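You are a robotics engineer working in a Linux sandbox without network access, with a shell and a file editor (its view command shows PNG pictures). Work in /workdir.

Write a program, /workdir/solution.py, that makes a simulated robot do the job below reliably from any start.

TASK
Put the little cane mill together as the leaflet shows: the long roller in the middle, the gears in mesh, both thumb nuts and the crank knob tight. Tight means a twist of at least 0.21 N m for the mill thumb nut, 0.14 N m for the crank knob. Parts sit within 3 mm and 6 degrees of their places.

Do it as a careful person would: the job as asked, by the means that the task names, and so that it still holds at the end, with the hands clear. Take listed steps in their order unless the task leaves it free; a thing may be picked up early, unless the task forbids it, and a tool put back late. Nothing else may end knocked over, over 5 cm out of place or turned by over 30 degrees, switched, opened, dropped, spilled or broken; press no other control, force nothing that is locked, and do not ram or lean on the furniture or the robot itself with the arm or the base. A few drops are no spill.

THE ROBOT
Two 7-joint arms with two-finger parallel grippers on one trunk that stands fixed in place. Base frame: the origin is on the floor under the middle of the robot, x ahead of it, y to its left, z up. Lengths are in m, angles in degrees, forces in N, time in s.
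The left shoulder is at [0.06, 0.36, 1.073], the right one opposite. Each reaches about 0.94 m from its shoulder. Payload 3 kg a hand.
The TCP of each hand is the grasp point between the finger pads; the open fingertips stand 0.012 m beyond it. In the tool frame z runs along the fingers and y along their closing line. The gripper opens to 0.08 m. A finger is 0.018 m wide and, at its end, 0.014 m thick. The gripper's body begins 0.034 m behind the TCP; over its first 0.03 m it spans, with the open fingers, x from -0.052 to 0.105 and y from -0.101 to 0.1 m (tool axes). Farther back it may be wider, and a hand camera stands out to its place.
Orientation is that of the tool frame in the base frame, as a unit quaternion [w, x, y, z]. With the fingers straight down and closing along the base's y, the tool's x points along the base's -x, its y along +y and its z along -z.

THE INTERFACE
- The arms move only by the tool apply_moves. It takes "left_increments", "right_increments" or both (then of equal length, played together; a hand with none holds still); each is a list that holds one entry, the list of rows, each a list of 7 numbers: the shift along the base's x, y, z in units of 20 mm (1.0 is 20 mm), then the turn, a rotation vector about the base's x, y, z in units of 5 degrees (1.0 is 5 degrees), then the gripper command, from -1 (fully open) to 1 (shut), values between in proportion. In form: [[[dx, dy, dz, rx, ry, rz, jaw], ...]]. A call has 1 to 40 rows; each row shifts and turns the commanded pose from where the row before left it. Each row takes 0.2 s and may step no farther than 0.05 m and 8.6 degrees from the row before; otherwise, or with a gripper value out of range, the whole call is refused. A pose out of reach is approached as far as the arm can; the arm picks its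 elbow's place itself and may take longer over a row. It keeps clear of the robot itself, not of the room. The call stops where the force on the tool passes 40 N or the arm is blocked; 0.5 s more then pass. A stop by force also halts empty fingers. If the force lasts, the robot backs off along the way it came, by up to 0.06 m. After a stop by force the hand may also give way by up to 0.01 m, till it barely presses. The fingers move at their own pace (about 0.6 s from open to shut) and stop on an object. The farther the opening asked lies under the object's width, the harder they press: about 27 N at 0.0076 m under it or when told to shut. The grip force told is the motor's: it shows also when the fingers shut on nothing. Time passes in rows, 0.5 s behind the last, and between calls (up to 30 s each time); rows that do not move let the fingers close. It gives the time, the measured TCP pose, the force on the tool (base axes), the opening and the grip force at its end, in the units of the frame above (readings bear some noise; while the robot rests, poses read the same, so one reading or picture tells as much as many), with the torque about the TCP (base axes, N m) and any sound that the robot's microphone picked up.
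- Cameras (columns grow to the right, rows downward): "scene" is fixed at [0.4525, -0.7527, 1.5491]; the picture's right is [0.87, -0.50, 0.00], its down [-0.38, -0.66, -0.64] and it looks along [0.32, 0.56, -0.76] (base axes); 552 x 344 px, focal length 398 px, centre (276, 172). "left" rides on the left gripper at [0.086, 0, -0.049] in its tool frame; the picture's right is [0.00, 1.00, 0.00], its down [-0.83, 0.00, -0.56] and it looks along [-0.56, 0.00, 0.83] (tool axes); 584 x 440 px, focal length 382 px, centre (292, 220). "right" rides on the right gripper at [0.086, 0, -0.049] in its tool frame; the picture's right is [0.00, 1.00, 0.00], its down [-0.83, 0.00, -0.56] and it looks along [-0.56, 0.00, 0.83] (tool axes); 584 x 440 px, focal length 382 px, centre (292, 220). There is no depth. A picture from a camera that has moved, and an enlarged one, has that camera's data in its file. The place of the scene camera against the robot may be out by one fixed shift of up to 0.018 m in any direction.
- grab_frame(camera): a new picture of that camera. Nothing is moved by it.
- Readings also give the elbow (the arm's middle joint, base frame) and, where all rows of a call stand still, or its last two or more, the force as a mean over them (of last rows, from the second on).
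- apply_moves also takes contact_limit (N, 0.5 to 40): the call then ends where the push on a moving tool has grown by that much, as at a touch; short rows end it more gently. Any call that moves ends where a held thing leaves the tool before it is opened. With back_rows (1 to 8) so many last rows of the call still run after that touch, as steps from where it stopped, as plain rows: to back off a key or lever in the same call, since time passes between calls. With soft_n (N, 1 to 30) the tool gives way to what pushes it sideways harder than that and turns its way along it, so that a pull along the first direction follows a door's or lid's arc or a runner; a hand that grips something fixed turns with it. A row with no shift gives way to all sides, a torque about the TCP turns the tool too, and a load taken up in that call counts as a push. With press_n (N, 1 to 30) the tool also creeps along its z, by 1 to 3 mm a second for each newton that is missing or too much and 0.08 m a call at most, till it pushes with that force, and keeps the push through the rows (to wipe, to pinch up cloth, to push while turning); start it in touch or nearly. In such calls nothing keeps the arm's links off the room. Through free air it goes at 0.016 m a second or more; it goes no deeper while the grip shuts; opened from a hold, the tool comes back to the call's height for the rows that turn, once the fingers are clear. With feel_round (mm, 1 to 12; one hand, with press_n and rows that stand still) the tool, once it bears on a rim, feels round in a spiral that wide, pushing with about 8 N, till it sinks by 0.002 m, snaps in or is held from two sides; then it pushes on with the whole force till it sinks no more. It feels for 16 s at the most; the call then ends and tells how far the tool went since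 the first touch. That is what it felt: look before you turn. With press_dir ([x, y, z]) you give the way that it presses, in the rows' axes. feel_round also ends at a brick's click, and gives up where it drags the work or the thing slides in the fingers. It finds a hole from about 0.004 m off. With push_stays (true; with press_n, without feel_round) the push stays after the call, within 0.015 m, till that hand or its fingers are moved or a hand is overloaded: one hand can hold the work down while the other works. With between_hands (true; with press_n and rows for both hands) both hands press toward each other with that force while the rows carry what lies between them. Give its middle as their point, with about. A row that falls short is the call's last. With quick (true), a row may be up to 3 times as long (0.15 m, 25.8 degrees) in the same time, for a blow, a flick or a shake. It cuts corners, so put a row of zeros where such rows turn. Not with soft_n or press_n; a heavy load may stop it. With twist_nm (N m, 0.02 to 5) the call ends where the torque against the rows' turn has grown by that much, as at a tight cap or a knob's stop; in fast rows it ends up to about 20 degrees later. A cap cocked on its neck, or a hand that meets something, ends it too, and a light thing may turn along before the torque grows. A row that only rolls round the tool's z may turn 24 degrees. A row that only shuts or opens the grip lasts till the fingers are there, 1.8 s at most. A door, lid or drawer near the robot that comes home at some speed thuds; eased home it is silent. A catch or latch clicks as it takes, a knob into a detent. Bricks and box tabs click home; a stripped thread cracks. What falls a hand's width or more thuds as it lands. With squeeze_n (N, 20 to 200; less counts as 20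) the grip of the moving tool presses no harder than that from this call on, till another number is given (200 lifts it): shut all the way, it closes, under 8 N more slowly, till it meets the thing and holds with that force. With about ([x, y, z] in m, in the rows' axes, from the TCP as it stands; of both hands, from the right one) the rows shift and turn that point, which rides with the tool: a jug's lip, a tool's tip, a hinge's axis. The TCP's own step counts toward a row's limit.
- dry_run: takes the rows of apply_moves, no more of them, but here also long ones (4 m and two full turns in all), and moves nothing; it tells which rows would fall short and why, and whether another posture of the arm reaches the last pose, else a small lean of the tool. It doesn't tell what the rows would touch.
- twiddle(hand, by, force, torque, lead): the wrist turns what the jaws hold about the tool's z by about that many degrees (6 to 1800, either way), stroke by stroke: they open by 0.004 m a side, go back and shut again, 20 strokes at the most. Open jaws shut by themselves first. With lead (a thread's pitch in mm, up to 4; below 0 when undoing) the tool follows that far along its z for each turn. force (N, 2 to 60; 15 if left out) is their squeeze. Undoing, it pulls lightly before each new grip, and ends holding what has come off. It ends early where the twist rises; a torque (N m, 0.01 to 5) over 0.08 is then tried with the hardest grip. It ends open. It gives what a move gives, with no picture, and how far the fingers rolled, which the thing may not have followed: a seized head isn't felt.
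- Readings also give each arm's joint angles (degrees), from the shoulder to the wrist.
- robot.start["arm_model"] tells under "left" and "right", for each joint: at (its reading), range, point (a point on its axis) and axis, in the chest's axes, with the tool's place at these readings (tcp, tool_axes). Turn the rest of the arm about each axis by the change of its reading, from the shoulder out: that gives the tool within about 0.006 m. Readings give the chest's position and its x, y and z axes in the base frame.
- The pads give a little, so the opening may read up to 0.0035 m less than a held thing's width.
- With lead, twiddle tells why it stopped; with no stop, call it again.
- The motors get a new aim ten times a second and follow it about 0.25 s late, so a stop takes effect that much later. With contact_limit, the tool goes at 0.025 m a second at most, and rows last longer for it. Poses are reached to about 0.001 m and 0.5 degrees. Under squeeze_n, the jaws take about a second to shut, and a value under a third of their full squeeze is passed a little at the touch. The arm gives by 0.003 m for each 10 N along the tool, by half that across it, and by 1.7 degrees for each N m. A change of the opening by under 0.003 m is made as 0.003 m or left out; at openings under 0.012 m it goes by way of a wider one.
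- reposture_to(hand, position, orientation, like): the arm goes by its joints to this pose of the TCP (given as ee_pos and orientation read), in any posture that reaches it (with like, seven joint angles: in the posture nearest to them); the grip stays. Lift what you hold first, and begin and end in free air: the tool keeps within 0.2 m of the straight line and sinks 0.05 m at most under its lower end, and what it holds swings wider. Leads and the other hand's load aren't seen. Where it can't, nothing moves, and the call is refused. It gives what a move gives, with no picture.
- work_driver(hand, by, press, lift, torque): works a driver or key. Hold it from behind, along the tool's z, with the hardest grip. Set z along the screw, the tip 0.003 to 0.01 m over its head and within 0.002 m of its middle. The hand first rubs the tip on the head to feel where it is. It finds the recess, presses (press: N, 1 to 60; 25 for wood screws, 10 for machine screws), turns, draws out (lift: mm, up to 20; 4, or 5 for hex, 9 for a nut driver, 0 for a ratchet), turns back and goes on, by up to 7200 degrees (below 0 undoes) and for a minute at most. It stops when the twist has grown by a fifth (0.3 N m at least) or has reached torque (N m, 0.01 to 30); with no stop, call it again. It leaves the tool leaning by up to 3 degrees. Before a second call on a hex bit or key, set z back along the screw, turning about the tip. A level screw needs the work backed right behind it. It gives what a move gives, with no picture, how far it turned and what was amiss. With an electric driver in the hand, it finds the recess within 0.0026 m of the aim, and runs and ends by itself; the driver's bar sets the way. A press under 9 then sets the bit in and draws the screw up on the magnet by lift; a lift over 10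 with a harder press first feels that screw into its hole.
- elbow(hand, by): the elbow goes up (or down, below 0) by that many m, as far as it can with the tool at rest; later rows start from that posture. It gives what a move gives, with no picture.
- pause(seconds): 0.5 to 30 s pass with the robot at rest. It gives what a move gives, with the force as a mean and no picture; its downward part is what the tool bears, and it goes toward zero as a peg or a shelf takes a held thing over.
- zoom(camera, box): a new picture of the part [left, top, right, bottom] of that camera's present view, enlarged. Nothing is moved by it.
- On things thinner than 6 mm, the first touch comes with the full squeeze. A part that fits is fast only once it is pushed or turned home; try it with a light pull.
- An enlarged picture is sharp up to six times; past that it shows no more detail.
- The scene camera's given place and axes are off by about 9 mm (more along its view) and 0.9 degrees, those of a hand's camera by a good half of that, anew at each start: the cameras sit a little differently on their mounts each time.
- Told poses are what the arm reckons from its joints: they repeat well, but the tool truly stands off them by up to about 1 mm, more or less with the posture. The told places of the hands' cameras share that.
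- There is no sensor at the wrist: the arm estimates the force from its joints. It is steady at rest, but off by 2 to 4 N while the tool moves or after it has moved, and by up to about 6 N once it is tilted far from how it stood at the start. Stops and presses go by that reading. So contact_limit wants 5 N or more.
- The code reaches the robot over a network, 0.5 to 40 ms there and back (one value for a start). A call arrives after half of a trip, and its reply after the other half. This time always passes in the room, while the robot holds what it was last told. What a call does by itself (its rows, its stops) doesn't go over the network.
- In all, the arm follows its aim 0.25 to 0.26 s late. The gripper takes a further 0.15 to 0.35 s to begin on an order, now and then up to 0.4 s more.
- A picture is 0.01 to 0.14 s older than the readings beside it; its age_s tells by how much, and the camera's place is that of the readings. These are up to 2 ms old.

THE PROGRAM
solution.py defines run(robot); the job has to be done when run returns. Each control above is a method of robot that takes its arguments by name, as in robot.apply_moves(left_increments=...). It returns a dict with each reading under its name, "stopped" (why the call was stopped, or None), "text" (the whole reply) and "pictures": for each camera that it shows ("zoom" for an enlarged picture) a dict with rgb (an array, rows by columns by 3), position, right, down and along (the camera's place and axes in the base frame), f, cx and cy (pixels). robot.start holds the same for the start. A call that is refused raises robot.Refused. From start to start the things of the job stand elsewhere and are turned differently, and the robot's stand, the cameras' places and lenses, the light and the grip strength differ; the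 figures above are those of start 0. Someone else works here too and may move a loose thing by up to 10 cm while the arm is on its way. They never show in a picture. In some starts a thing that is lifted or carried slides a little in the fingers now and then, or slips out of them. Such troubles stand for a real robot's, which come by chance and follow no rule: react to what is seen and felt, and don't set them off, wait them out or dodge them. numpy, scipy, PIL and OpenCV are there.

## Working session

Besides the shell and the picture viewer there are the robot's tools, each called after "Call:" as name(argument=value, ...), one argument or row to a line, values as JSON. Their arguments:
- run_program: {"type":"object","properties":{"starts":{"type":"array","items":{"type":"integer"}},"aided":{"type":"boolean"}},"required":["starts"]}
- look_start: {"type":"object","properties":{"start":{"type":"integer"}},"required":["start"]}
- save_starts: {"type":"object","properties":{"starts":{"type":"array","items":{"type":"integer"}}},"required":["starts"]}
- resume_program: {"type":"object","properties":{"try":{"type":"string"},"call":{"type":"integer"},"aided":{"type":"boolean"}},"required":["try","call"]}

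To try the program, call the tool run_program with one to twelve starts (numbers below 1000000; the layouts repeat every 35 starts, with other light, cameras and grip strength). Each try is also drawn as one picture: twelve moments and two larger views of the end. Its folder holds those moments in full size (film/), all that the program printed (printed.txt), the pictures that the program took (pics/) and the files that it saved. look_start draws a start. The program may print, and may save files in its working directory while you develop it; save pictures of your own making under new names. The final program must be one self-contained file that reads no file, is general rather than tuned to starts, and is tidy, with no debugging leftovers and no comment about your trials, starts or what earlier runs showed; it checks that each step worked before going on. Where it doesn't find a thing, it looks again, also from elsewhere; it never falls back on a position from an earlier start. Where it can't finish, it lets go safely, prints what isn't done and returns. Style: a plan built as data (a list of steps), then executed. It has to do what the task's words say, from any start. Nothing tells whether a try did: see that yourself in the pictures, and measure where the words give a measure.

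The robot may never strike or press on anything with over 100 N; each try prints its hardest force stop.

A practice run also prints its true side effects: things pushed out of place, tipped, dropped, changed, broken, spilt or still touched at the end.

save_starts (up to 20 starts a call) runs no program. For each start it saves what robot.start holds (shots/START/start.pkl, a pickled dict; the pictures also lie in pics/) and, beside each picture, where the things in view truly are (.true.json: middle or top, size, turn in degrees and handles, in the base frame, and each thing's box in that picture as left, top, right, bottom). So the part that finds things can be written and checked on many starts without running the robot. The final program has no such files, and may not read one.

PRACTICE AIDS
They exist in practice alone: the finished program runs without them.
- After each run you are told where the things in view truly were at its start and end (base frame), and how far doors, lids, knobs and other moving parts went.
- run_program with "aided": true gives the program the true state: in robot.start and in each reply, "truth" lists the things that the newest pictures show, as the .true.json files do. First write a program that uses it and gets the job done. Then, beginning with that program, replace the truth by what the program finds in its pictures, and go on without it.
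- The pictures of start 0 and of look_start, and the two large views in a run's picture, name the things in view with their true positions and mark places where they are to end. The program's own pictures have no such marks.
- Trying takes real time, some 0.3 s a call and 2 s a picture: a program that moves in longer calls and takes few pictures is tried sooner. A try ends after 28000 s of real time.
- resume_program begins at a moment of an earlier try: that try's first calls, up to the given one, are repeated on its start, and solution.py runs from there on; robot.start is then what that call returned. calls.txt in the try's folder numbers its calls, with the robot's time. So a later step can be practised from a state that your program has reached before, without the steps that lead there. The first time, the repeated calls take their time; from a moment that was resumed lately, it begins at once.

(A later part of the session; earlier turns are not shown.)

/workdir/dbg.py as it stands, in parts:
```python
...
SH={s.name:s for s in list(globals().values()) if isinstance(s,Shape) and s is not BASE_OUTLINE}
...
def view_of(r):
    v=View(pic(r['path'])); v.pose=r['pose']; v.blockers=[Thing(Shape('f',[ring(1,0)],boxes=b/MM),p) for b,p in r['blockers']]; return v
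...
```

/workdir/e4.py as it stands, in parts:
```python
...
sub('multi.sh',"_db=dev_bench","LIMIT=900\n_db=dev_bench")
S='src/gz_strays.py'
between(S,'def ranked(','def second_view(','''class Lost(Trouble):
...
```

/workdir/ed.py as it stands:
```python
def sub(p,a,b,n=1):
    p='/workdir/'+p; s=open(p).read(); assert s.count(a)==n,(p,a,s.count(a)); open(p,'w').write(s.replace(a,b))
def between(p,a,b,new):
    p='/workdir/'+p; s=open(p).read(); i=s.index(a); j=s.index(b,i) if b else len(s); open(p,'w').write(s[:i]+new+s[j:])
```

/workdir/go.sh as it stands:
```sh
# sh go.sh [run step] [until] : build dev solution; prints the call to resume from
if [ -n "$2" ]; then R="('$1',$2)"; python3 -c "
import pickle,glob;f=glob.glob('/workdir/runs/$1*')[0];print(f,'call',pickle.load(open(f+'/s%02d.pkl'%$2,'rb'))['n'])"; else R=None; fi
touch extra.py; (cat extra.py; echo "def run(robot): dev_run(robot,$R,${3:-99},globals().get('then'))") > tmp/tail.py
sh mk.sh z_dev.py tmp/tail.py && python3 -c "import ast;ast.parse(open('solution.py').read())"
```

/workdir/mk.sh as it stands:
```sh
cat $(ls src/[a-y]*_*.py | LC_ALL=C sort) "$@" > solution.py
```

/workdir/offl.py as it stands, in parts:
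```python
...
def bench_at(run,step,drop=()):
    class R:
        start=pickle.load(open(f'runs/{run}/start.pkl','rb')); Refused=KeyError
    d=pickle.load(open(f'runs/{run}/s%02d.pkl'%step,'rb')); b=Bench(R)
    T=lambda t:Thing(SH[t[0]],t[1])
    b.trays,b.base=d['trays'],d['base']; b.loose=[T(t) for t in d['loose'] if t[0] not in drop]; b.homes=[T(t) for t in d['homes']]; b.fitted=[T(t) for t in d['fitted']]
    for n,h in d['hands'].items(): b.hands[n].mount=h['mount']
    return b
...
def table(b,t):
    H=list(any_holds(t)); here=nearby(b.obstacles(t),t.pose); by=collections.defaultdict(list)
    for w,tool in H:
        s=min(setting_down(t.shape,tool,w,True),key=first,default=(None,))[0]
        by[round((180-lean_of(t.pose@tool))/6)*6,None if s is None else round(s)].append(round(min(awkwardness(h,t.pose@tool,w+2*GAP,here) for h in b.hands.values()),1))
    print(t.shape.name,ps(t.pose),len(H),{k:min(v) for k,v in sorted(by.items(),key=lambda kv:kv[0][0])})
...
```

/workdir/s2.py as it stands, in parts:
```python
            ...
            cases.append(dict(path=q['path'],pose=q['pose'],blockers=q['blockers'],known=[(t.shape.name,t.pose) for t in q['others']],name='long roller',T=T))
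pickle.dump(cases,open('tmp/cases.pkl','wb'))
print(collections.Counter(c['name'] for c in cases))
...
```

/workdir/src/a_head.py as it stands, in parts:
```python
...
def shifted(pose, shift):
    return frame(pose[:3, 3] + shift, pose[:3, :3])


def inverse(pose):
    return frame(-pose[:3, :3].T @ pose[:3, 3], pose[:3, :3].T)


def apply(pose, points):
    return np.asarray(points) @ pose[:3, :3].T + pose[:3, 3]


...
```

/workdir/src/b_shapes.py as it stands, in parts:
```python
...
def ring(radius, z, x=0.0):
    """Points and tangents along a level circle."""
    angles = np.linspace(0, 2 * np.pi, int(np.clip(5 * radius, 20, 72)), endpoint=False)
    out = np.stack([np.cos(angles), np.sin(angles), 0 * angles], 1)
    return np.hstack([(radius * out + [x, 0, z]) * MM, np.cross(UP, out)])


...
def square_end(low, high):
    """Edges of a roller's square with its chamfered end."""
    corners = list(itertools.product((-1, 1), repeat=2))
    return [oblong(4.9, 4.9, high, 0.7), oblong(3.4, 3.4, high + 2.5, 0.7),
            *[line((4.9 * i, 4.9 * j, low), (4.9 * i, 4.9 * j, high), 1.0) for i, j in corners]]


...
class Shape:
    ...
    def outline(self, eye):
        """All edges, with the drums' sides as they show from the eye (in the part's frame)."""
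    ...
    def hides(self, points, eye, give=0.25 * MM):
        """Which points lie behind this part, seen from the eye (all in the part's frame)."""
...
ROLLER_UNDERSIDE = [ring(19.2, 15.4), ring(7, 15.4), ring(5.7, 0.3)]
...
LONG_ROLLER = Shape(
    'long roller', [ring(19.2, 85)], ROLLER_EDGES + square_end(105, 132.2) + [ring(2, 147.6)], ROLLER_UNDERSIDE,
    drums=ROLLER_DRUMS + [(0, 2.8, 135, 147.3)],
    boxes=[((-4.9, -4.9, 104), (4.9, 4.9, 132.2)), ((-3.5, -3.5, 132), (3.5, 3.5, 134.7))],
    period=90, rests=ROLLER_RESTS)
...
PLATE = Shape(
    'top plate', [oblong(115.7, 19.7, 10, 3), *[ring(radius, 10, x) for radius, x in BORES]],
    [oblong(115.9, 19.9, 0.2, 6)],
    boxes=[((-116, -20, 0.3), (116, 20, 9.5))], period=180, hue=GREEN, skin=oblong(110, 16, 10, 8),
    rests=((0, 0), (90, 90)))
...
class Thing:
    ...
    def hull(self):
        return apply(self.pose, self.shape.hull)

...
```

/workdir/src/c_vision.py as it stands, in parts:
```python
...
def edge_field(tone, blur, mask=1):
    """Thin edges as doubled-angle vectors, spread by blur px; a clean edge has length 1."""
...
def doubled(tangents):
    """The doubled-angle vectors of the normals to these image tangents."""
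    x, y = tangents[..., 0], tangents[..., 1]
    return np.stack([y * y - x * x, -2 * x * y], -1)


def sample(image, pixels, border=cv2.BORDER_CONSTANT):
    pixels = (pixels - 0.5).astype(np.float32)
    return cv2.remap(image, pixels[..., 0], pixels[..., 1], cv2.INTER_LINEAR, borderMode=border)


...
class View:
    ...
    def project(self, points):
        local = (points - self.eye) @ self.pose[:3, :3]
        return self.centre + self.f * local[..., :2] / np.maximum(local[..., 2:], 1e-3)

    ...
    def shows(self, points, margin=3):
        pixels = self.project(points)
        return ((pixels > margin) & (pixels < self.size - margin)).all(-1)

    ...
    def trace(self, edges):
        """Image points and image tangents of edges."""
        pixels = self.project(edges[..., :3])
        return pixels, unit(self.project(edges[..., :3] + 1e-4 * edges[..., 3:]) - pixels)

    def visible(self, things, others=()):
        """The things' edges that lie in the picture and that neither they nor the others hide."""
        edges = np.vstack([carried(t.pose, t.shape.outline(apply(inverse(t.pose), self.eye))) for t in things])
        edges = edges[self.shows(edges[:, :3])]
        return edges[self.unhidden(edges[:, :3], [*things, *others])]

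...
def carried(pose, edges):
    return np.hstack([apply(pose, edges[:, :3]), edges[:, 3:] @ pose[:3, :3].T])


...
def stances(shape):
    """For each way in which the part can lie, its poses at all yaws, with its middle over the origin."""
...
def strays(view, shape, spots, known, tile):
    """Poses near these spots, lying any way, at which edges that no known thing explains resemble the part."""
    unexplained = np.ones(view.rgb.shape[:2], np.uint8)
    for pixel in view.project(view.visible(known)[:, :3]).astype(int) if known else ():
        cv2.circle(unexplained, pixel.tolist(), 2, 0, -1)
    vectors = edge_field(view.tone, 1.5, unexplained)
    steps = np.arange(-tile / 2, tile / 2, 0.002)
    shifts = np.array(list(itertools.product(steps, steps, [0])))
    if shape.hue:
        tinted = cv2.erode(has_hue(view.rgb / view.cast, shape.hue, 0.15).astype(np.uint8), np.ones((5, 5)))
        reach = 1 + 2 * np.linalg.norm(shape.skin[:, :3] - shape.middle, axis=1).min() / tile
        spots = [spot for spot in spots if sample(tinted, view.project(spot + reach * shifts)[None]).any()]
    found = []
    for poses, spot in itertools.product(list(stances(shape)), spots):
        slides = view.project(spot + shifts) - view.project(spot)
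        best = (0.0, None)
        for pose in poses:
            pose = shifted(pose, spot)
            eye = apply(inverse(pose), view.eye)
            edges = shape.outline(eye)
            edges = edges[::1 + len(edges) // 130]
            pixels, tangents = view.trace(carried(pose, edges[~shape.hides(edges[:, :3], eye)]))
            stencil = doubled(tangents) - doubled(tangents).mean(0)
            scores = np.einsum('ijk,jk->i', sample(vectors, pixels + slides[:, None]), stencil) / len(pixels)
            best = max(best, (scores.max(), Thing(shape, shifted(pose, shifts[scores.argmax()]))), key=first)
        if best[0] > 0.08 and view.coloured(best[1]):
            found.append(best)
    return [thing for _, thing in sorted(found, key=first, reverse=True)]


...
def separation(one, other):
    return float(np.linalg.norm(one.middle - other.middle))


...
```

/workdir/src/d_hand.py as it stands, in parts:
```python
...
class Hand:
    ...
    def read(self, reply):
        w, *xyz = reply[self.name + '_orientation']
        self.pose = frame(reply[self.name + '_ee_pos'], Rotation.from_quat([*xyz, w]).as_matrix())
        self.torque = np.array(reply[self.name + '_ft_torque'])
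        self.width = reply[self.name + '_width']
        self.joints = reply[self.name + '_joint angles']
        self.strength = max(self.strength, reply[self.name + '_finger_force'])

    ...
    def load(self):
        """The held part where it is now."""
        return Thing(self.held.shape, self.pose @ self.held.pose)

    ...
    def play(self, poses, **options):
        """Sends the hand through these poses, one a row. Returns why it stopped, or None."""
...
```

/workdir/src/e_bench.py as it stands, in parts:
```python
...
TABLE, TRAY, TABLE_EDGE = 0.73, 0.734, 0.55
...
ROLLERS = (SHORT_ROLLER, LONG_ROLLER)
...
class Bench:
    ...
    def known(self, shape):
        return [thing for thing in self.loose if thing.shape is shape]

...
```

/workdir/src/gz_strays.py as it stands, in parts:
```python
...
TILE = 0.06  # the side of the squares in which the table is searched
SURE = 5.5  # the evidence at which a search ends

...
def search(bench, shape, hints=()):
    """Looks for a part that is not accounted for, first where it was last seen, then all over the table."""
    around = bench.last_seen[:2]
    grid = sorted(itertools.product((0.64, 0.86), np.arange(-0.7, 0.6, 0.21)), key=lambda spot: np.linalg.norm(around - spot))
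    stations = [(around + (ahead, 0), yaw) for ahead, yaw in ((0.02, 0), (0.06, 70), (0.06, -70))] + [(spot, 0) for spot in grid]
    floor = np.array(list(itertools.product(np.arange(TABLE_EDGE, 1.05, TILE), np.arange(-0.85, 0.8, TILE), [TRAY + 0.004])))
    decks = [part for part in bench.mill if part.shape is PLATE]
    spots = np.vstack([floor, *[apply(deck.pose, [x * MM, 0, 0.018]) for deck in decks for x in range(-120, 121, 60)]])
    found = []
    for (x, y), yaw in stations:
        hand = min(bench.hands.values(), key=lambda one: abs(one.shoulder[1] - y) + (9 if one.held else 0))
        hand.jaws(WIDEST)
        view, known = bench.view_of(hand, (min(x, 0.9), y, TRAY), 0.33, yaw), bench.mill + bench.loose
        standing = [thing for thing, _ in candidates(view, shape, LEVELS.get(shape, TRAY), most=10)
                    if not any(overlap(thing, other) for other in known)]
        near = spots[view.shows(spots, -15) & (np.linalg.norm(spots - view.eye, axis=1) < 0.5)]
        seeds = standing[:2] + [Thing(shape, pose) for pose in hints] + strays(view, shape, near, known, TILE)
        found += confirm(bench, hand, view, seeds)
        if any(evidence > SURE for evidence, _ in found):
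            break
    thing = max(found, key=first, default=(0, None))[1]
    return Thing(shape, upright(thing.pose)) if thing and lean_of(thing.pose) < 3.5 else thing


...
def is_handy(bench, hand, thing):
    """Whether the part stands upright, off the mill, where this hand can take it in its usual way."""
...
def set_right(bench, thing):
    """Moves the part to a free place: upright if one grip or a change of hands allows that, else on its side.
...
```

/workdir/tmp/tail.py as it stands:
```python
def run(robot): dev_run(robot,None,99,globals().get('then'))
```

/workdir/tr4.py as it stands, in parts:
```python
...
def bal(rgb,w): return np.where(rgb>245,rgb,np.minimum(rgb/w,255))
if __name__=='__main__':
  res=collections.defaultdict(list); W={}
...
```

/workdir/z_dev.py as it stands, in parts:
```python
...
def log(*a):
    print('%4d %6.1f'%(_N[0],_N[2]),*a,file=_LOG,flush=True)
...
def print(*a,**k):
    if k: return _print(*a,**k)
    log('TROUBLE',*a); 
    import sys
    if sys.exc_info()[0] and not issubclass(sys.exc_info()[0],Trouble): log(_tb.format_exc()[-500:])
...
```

```bash
cd /workdir && cat drops.py; sed -n '/^def dev_run/,$p' z_dev.py; sed -n '/^def take/,/^def release/p' src/g_handling.py; grep -h -B1 "slipped out" runs/0{59,60,74}_*/log.txt | grep "apply_moves" | cut -c14-150 | head -20
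```

```text
# dev only: the jaws are opened on purpose during a carry, to practise the recovery
GROUPS=[(4,5,6,13,14,15),(7,8,9),(10,11,12),(16,18,20,21,22),(23,24)]; P_DROP=0.45
_DROP={}; _co=carry_out
def carry_out(b,step):
    if not _DROP:
        r=np.random.default_rng(_zlib.crc32(b.robot.start['pictures']['scene']['rgb'].tobytes()))
        _DROP['at']={int(r.choice(g)):(r.uniform(0.1,.85)) for g in GROUPS if r.random()<P_DROP and _zlib.crc32(b.robot.start['pictures']['scene']['rgb'].tobytes()) not in [1107640886, 3862104968]}; log('DROPS',_DROP['at'])
    _DROP['now']=_DROP['at'].pop(PLAN.index(step),None) if step in PLAN else None
    return _co(b,step)
_hi=Hand.home_in
def _home(s,*w,**k):
    st=[f.name for f in _tb.extract_stack()]
    if s.held and _DROP.get('now') is not None and st[-3:-1]==['__call__','travel']:
        poses=[s.aim]
        for p in w:
            if not np.allclose(poses[-1],p,atol=1e-5): poses+=s.stations(poses[-1],p,.04,8)
        n=int(_DROP['now']*len(poses)); _DROP['now']=None
        s.play(poses[1:n+1]); lost=s.load; s.held=None; log('DROP',lost.shape.name,ps(lost.pose)); s.jaws(s.width+.006); s.jaws(0.001); raise Slip(lost)
    return _hi(s,*w,**k)
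Hand.home_in=_home
def dev_run(robot,RESUME=None,until=99,then=None):
    global _T0; _T0=_time.time()
    b,i0=dev_bench(robot,RESUME)
    try:
        for i,step in list(enumerate(PLAN))[i0:until]:
            save_state(b,i); log('STEP',i,step.name,'real %.0f'%(_time.time()-_T0))
            if not carry_out(b,step): log('FAILED'); break
            if i<2: log('   lacking',[s.name for s in b.lacking(b.hands[['left','right'][i]])])
        save_state(b,max(i0,min(until,len(PLAN)))); log('END real %.0f'%(_time.time()-_T0))
        if then: then(b)
        elif until>=len(PLAN): carry_out(b,Chore('clear',withdraw))
    except Exception:
        log(_tb.format_exc()[-700:])
        for n in ('left','right','scene'): robot.grab_frame(camera=n)
_mv=Hand.move
def _move(s,*w,**k):
    p0=s.pose
    try: _mv(s,*w,**k)
    except Slip: raise
    except Trouble:
        log('   short of',pt(w[-1]),'strain %.2f'%s.strain(w[-1]),'from',pt(p0),'at',pt(s.pose),np.round(s.robot.last[s.name+'_joint angles']),[f.name for f in _tb.extract_stack()][-6:-1],' | '.join(l for l in s.robot.last['text'].split('\n') if not l.strip().startswith(('left_','right_','t:','chest')))[:300]); raise
Hand.move=_move
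_uw=Hand.unwind
def _unwind(s,g):
    j=np.round(s.joints); _uw(s,g); log('   unwind',s.name,j,np.round(s.joints),pt(s.pose))
Hand.unwind=_unwind
def take(bench, hand, thing, tool, width, swivel=0):
    """Picks the part up with the tool at this pose in the part's frame, where it is that wide.

    With a swivel the hand comes down turned by so many degrees, and the closing fingers turn the part to suit.
    """
    shape = thing.shape
    hand.jaws(opening_for(width, swivel))
    hover = shifted(swivelled(thing.pose @ tool, swivel), 0.04 * UP)
    bench.travel(hand, shifted(hover, max(0.0, thing.hull[:, 2].max() + 0.02 - hover[2, 3]) * UP))
    bench.forget(thing)
    view, others = hand.look(thing.hull), bench.mill + bench.loose
    seen, share = settle_alike(view, thing, (3, 3, 1.5, 0, 0, 4), (5, 5, 2, 0, 0, 6 if shape.period else 0), others)
    if share < 0.85:
        tipped, tipped_share = settle_freely(view, seen, others, 0.6)
        if tipped_share > max(share + 0.1, 0.7) and separation(seen, tipped) < 0.008:
            seen, share = tipped, tipped_share
    if share < CONVINCING:
        raise Trouble(f'the {shape.name} is no longer where it was')
    goal = swivelled(seen.pose @ tool, swivel)
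    hand.home_in(shifted(goal, 0.022 * UP))
    if hand.go(goal, pace=0.005, contact_limit=9) and hand.position[2] > goal[2, 3] + 0.002:
        raise Trouble(f'the fingers met something beside the {shape.name}')
    if not hand.closes_on(width):
        raise Trouble(f'the fingers did not close on the {shape.name}')
    hand.hold(Thing(shape, hand.pose @ inverse(tool)) if swivel else seen)
    hand.rise(0.03, pace=0.008)


def gauge(hand, others):
    """Measures how the part sits in the fingers. Returns whether the picture showed that."""
    load = hand.load
    sideways = unit(np.cross(hand.pose[:3, 1], load.pose[:3, 2]))
    pivot = frame(hand.position, np.column_stack([sideways, np.cross(load.pose[:3, 2], sideways), load.pose[:3, 2]]))
    view = hand.look(load.hull)
    fits = [fit(view, [load], pivot, (2, 1, 2, 0.5, 2, 2), span, others) for span in ((1.5, 1, 1.5, 0, 2, 0), (8, 0, 8, 0, 15, 0))]
    motion, share = fits[int(fits[1][1] > fits[0][1] + 0.05)]
    if share > CONVINCING:
        hand.held = Thing(load.shape, inverse(hand.pose) @ motion @ load.pose)
    return share > CONVINCING


def lower(hand, seat, entry, until=-0.006):
    """Lowers the load from just over the entry till it bears. Returns how much it stays short of its seat."""
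    goal = seat @ inverse(hand.held.pose)
    for limit in (9, 13):
        poses = [hand.aim]
        for height, pace in ((entry - 0.004, 0.002), (0.004, 0.004), (-0.006, 0.0015)):
            height = max(height, until)
            if goal[2, 3] + height < poses[-1][2, 3] - 1e-4:
                poses += hand.stations(poses[-1], frame((*hand.aim[:2, 3], goal[2, 3] + height), hand.aim[:3, :3]), pace, 8)
        hand.play(poses[1:], contact_limit=limit)
        short = hand.position[2] - goal[2, 3]
        if not max(until, 0) + 0.003 < short < entry - 0.004:
            break
    return short


def feed(hand, seat, entry, until=-0.006):
    """Lowers the load. Where it stops on a rim, it is tried a little nearer to the camera and farther from it,
    which pictures tell least well, and then felt in. Returns whether it came down far enough."""
    enough = until + 0.003 if until > 0 else np.clip(0.35 * entry, 0.003, 0.0055)
    nearer = unit(hand.aim[:3, 0] * [1, 1, 0])
    short = lower(hand, seat, entry, until)
    for nudge in (1.2, -2.3, 1.1):
        if short >= enough:
            raised = shifted(hand.aim, 0.004 * UP)
            hand.go(raised, shifted(raised, nudge * MM * nearer), pace=0.004)
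            short = lower(hand, seat, entry, until)
    for _ in range(3):
        if short >= enough:
            height = hand.position[2]
            hand.feel_round()
            if hand.position[2] > height - 0.001:
                return False
            short = lower(hand, seat, entry, until)
    return -0.0045 < short < enough


def release(bench, hand):
  ! apply_moves {} stopped in row 4 (right hand): the held thing left the tool; the commanded  
  ! apply_moves {} stopped in row 4 (right hand): the held thing left the tool; the commanded  
  ! apply_moves {} stopped in row 1 (right hand): the held thing left the tool; the commanded  
  ! apply_moves {} stopped in row 4 (left hand): the held thing left the tool; the commanded p 
  ! apply_moves {} stopped in row 4 (left hand): the held thing left the tool; the commanded p 
  ! apply_moves {} stopped in row 4 (right hand): the held thing left the tool; the commanded  
  ! apply_moves {} stopped in row 4 (left hand): the held thing left the tool; the commanded p 
  ! apply_moves {} stopped in row 4 (left hand): the held thing left the tool; the commanded p 
  ! apply_moves {} stopped in row 4 (left hand): the held thing left the tool; the commanded p 
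  ! apply_moves {} stopped in row 4 (left hand): the held thing left the tool; the commanded p 
  ! apply_moves {} stopped in row 5 (left hand): the held thing left the tool; the commanded p 
  ! apply_moves {} stopped in row 5 (left hand): the held thing left the tool; the commanded p 
  ! apply_moves {} stopped in row 4 (left hand): the held thing left the tool; the commanded p 
  ! apply_moves {} stopped in row 4 (right hand): the held thing left the tool; the commanded  
  ! apply_moves {} stopped in row 4 (left hand): the held thing left the tool; the commanded p 
  ! apply_moves {} stopped in row 4 (right hand): the held thing left the tool; the commanded  
  ! apply_moves {} stopped in row 4 (left hand): the held thing left the tool; the commanded p 
```

```bash
cd /workdir && sed -n 1,141p src/b_shapes.py | sed -n '38,104p;126,141p'
```

```text
@dataclass(eq=False)
class Shape:
    """A rigid part, with its origin under its axis.

    top: the level edges by which it is searched for; more: its other edges; under: those of its underside;
    drums: (x, radius, low, high); boxes: (low corner, high corner);
    period: the turn about its axis after which it looks the same (0 if round); lookalikes: turns at which it nearly does;
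    hue: range of its top's hue in degrees (None for bare steel), sampled at the points in skin;
    rests: the ways in which it can lie, each as a pitch and, before that, a roll about its axis.
    """
    name: str
    top: list
    more: list = field(default_factory=list)
    under: list = field(default_factory=list)
    drums: list = field(default_factory=list)
    boxes: list = field(default_factory=list)
    period: float = 0
    lookalikes: tuple = (0,)
    hue: tuple = None
    skin: np.ndarray = None
    rests: tuple = ((0, 0), (90, 0), (180, 0))

    def __post_init__(self):
        self.top = np.vstack(self.top)
        self.height = self.top[0, 2]
        self.edges = np.vstack([self.top, *self.more])
        self.drums = np.reshape(self.drums, (-1, 4)) * MM
        self.boxes = np.reshape(self.boxes, (-1, 2, 3)) * MM
        hull = [ring(r / MM, z / MM, x / MM)[::2, :3] for x, r, low, high in self.drums
                for z in np.linspace(low, high, 2 + int((high - low) / 0.008))]
        for low, high in self.boxes:
            grid = [np.linspace(a, b, 2 + int((b - a) / 0.008)) for a, b in zip(low, high)]
            hull.append(np.array(list(itertools.product(*grid))))
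        self.hull = np.vstack(hull)
        self.middle = (self.hull.min(0) + self.hull.max(0)) / 2
        self.radius = np.linalg.norm(self.top[:, :2], axis=1).max()
        self.round_top = np.abs((self.top[:, :3] * self.top[:, 3:]).sum(1)).max() < 1e-6

    def outline(self, eye):
        """All edges, with the drums' sides as they show from the eye (in the part's frame)."""
        found = [self.edges, *(self.under if eye[2] < self.middle[2] else [])]
        for x, radius, low, high in self.drums:
            distance = np.hypot(eye[0] - x, eye[1])
            if distance > 1.5 * radius:
                for side in (-1, 1):
                    angle = np.arctan2(eye[1], eye[0] - x) + side * np.arccos(radius / distance)
                    foot = np.array([x + radius * np.cos(angle), radius * np.sin(angle), 0])
                    found.append(line((foot + low * UP) / MM, (foot + high * UP) / MM, 1.5))
        return np.vstack(found)

    def hides(self, points, eye, give=0.25 * MM):
        """Which points lie behind this part, seen from the eye (all in the part's frame)."""
        rays = eye - points
        rays = np.where(np.abs(rays) < 1e-9, 1e-9, rays)
        hidden = np.zeros(len(points), bool)
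        for x, radius, low, high in self.drums:
            ends = np.sort((np.array([[low + give], [high - give]]) - points[:, 2]) / rays[:, 2], axis=0)
            first, last = np.maximum(ends[0], 0), np.minimum(ends[1], 1)
            start = points[:, :2] - [x, 0]
            nearest = np.clip(-(start * rays[:, :2]).sum(1) / (rays[:, :2] ** 2).sum(1), first, last)
            miss = np.linalg.norm(start + nearest[:, None] * rays[:, :2], axis=1)
            hidden |= (first < last) & (miss < radius - give)
        for low, high in self.boxes:
            a, b = (low + give - points) / rays, (high - give - points) / rays
            hidden |= np.maximum(np.minimum(a, b).max(1), 0) < np.minimum(np.maximum(a, b).min(1), 1)
        return hidden

ROLLER_UNDERSIDE = [ring(19.2, 15.4), ring(7, 15.4), ring(5.7, 0.3)]
ROLLER_DRUMS = [(0, 20, 15.7, 84.2), (0, 19.4, 84.2, 85), (0, 7, 85, 103.5), (0, 7, 1, 15)]
ROLLER_RESTS = ((0, 0), (30, 0), (60, 0), (90, 0))
SHORT_ROLLER = Shape(
    'short roller', [ring(19.2, 85)], ROLLER_EDGES + square_end(105, 120.2), ROLLER_UNDERSIDE,
    drums=ROLLER_DRUMS, boxes=[((-4.9, -4.9, 104), (4.9, 4.9, 120.2)), ((-3.5, -3.5, 120), (3.5, 3.5, 122.7))],
    period=90, rests=ROLLER_RESTS)
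LONG_ROLLER = Shape(
    'long roller', [ring(19.2, 85)], ROLLER_EDGES + square_end(105, 132.2) + [ring(2, 147.6)], ROLLER_UNDERSIDE,
    drums=ROLLER_DRUMS + [(0, 2.8, 135, 147.3)],
    boxes=[((-4.9, -4.9, 104), (4.9, 4.9, 132.2)), ((-3.5, -3.5, 132), (3.5, 3.5, 134.7))],
    period=90, rests=ROLLER_RESTS)
SPACER = Shape(
    'spacer', [ring(9.6, 92), ring(6.2, 92)], [ring(10, 91.6), ring(5.3, 91.1), ring(10, 0.4), ring(6.2, 0)],
    drums=[(0, 10, 0.4, 91.3)], rests=((0, 0), (90, 0)))
PLATE = Shape(
```

```bash
cd /workdir && cat > s3.py <<'E'
exec(open('dbg.py').read())
import sys,multiprocessing as mp
cases=[c for c in pickle.load(open(sys.argv[1] if len(sys.argv)>1 else 'tmp/cases.pkl','rb')) if 'roller' in c['name']]
floor = np.array(list(itertools.product(np.arange(TABLE_EDGE, 0.98, TILE), np.arange(-0.85, 0.8, TILE), [TRAY + 0.004])))
def strays2(view, shape, spots, known, tile, ribs=None, blur=1.5):
    unexplained = np.ones(view.rgb.shape[:2], np.uint8)
    for pixel in view.project(view.visible(known)[:, :3]).astype(int) if known else ():
        cv2.circle(unexplained, pixel.tolist(), 2, 0, -1)
    for t in known:
        if t.shape in ROLLERS and ribs is not None and view.shows(t.hull).any():
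            d=t.hull[np.hypot(*t.shape.hull[:,:2].T)>.019]
            cv2.fillConvexPoly(unexplained,cv2.convexHull(view.project(d).astype(np.int32)),0)
    vectors = edge_field(view.tone, blur, unexplained)
    steps = np.arange(-tile / 2, tile / 2, 0.002)
    shifts = np.array(list(itertools.product(steps, steps, [0])))
    found = []
    for poses, spot in itertools.product(list(stances(shape)), spots):
        slides = view.project(spot + shifts) - view.project(spot)
        best = (0.0, None)
        for pose in poses:
            pose = shifted(pose, spot)
            eye = apply(inverse(pose), view.eye)
            edges = shape.outline(eye)
            edges = edges[::1 + len(edges) // 130]
            if ribs is not None: edges=np.vstack([edges,ribs])
            pixels, tangents = view.trace(carried(pose, edges[~shape.hides(edges[:, :3], eye)]))
            stencil = doubled(tangents) - doubled(tangents).mean(0)
            scores = np.einsum('ijk,jk->i', sample(vectors, pixels + slides[:, None]), stencil) / len(pixels)
            best = max(best, (scores.max(), Thing(shape, shifted(pose, shifts[scores.argmax()]))), key=first)
        if best[0] > 0.02: found.append(best)
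    return sorted(found, key=first, reverse=True)
RIB=np.vstack([ring(20,z) for z in np.arange(22,80,8)]); RIB=RIB[::len(RIB)//90]
def one(c):
    v=view_of(c); shape=SH[c['name']]; T=Thing(shape,c['T']); known=[Thing(SH[n],p) for n,p in c['known']]
    near = floor[v.shows(floor, -15) & (np.linalg.norm(floor - v.eye, axis=1) < 0.5)]
    out=[]
    for rests,ribs,blur in (((0,30,60,90),None,1.5),((0,30,60,90,100),None,1.5),((0,30,60,90,100),RIB,1.5)):
        shape.rests=tuple((p,0) for p in rests)
        t0=time.time(); S=strays2(v,shape,near,known,TILE,ribs,blur)
        good=[(i,s) for i,(s,t) in enumerate(S) if separation(t,T)<.018 and t.pose[:3,2]@T.pose[:3,2]>.92]
        out.append('%3d %.2f/%.2f'%(*(good[0] if good else (999,0)),S[0][0]))
    return c['path'][14:].replace('/pics','')+'  '+' | '.join(out)+' %.0fs'%(time.time()-t0)
if __name__=='__main__':
    cv2.setNumThreads(1)
    with mp.Pool(2) as p:
        for r in p.imap(one,cases): print(r,flush=True)
E
export OMP_NUM_THREADS=1 OPENBLAS_NUM_THREADS=1; time timeout 560 python s3.py
```

```text
052_start42/519_left.png  999 0.00/0.35 |   0 0.37/0.37 |   1 0.44/0.44 49s
052_start42/531_left.png  999 0.00/0.27 |  67 0.17/0.27 |   3 0.25/0.28 33s
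052_start42/536_left.png    1 0.33/0.34 |   2 0.34/0.35 |   0 0.41/0.41 52s
052_start42/549_right.png  999 0.00/0.36 |   0 0.41/0.41 |   1 0.46/0.51 50s
052_start42/557_left.png    3 0.31/0.35 |   4 0.32/0.35 |   0 0.39/0.39 46s
058_start32/651_right.png  999 0.00/0.32 | 999 0.00/0.32 | 143 0.13/0.39 66s
058_start32/660_right.png    3 0.28/0.36 |   8 0.28/0.36 |   6 0.27/0.54 63s
058_start32/672_right.png  999 0.00/0.35 | 999 0.00/0.47 | 999 0.00/0.48 38s
058_start32/681_right.png  117 0.13/0.34 | 162 0.13/0.34 | 999 0.00/0.34 58s
074_start5052/323_left.png   32 0.20/0.37 |  11 0.27/0.37 |   2 0.31/0.39 54s
real	9m20.015s
user	0m0.292s
sys	0m0.063s
```

```bash
cd /workdir && grep -n "^def ring" -A8 src/b_shapes.py && python - <<'E'
from ed import sub
sub('src/b_shapes.py','''    top: the level edges by which it is searched for; more: its other edges; under: those of its underside;
''','''    top: the level edges by which it is searched for; more: its other edges; under: those of its underside;
    ribs: a texture too fine to be fitted, which helps to find it;
''')
sub('src/b_shapes.py','''    under: list = field(default_factory=list)
''','''    under: list = field(default_factory=list)
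    ribs: list = field(default_factory=list)
''')
sub('src/b_shapes.py','''ROLLER_RESTS = ((0, 0), (30, 0), (60, 0), (90, 0))
''','''ROLLER_RIBS = [np.vstack([ring(20, z) for z in range(18, 85, 8)])[::11]]
ROLLER_RESTS = tuple((pitch, 0) for pitch in (0, 30, 60, 80, 90, 100))
''')
sub('src/b_shapes.py','''square_end(105, 120.2), ROLLER_UNDERSIDE,''','''square_end(105, 120.2), ROLLER_UNDERSIDE, ROLLER_RIBS,''')
sub('src/b_shapes.py','''[ring(2, 147.6)], ROLLER_UNDERSIDE,''','''[ring(2, 147.6)], ROLLER_UNDERSIDE, ROLLER_RIBS,''')
sub('src/b_shapes.py','''rests=((0, 0), (90, 0)))
PLATE''','''rests=((0, 0), (81, 0), (90, 0), (99, 0)))
PLATE''')
sub('src/c_vision.py','''        cv2.circle(unexplained, pixel.tolist(), 2, 0, -1)
''','''        cv2.circle(unexplained, pixel.tolist(), 2, 0, -1)
    for ribs in [apply(thing.pose, ribs[:, :3]) for thing in known for ribs in thing.shape.ribs]:
        if view.shows(ribs).any():
            cv2.fillConvexPoly(unexplained, cv2.convexHull(view.project(ribs).astype(np.int32)), 0)
''')
sub('src/c_vision.py','''            edges = edges[::1 + len(edges) // 130]
''','''            edges = np.vstack([edges[::1 + len(edges) // 130], *shape.ribs])
''')
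sub('src/gz_strays.py','np.arange(TABLE_EDGE, 1.05, TILE)','np.arange(TABLE_EDGE, FARTHEST, TILE)')
sub('src/gz_strays.py','''SURE = 5.5''','''FARTHEST = 0.96  # beyond this no hand gets at a part
SURE = 5.5''')
E
grep -n "Shape($" -A1 src/b_shapes.py | grep "'" | cut -c1-160; grep -n "Shape('" src/*.py | cut -c1-140
cat > s4.py <<'E'
exec(open('offl.py').read())
print(len(ROLLER_RIBS[0]), np.unique(np.round(np.degrees(np.arctan2(ROLLER_RIBS[0][:,1],ROLLER_RIBS[0][:,0]))//30)).size)
b=bench_at('074_start5052',9,drop=('long roller',))
T=Thing(LONG_ROLLER,pickle.load(open('tmp/T.pkl','rb'))); b.loose.append(T)
table(b,T)
for k in range(3):
    t=b.known(LONG_ROLLER)[0]
    if is_handy(b,b.hands['left'],t): print('handy'); break
    print(set_right(b,t))
E
time python s4.py
```

```text
3:def ring(radius, z, x=0.0):
4-    """Points and tangents along a level circle."""
5-    angles = np.linspace(0, 2 * np.pi, int(np.clip(5 * radius, 20, 72)), endpoint=False)
6-    out = np.stack([np.cos(angles), np.sin(angles), 0 * angles], 1)
7-    return np.hstack([(radius * out + [x, 0, z]) * MM, np.cross(UP, out)])
8-
9-
10-def line(start, end, spacing=2.0):
11-    """Points and tangents along a straight edge."""
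114-    'base', [oblong(65.7, 17.7, 30), *[ring(10.55, 30, x) for x in HOLES]],
121-    'base', [oblong(119.4, 54.4, 17.6)], boxes=BASE.boxes / MM, period=180, hue=GREEN, skin=oblong(110, 45, 18, 12))
123-    'bush', [ring(12.5, 18), ring(8.25, 18)], [ring(13, 17.5), ring(13, 10), ring(7.25, 17)],
133-    'short roller', [ring(19.2, 85)], ROLLER_EDGES + square_end(105, 120.2), ROLLER_UNDERSIDE, ROLLER_RIBS,
137-    'long roller', [ring(19.2, 85)], ROLLER_EDGES + square_end(105, 132.2) + [ring(2, 147.6)], ROLLER_UNDERSIDE, ROLLER_RIBS,
142-    'spacer', [ring(9.6, 92), ring(6.2, 92)], [ring(10, 91.6), ring(5.3, 91.1), ring(10, 0.4), ring(6.2, 0)],
145-    'top plate', [oblong(115.7, 19.7, 10, 3), *[ring(radius, 10, x) for radius, x in BORES]],
150-    'thumb nut', [ring(14.62, 14), ring(5.17, 14)], [ring(4.2, 13.1)], [ring(14.62, 2.5), ring(9, 0), ring(4.7, 0)],
153-    'gear', [teeth(14), oblong(5.15, 5.15, 14, 1)],
157-    'crank', [ring(11.7, 15), oblong(5.15, 5.15, 15, 1), *[line((13, y, 15), (66, y, 15)) for y in (-7.3, 7.3)]],
163-    'crank knob', [ring(11, 17)], [ring(13.6, 14), ring(13.6, 0)], [ring(3.3, 0)],
src/d_hand.py:82:        return [Thing(Shape('fingers', [ring(1, 0)], boxes=finger_boxes(self.width) / MM), self.pose)]
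src/d_hand.py:95:        own = Shape('hand', [ring(1, 0)], boxes=np.vstack([HAND_BOXES[:-1], finger_boxes(self.width)]) / MM).hull
59 13
long roller [865.1 198.0 766.8 y111.7 l100.1] 249 {(6, 6): 22.3, (12, 6): 21.2, (18, 6): 21.2, (24, 6): 0.4, (24, 7): 22.1, (30, 6): 0.4, (30, 7): 21.2, (36, 1): 23.4, (36, 6): 21.2, (36, 7): 21.2, (42, 0): 23.4, (42, 6): 22.4, (42, 7): 21.3, (42, 1): 22.9, (48, 6): 22.9, (48, 7): 22.1, (48, 0): 23.0}
 take 0 left [865.1 198.0 766.8 y111.7 l100.1] tilt 26
 set [754.5 401.6 754.0 y-150.0 l90.0] 0.0
True
 take 0 left [754.5 401.6 754.0 y-150.0 l90.0] tilt 33
 set [863.6 226.0 734.1 y-71.1 l0.0] 0.016
True
handy
real	0m5.224s
user	0m5.289s
sys	0m0.064s
```

```bash
cd /workdir && python - <<'E'
s=open('drops.py').read()
s=s.replace("GROUPS=[(4,5,6,13,14,15),(7,8,9),(10,11,12),(16,18,20,21,22),(23,24)]; P_DROP=0.45","GROUPS=[(7,8),(9,),(10,11)]; P_DROP=0.85")
s=s.replace("(r.uniform(0.1,.85))","(r.uniform(0.12,.45) if r.random()<.75 else r.uniform(.45,.8))")
s=s.replace("s.play(poses[1:n+1])","log('rows',n,len(poses)); s.play(poses[1:n+1])")
open('extra.py','w').write(s)
E
sh go.sh "" "" 12
```

```text
(no output)
```

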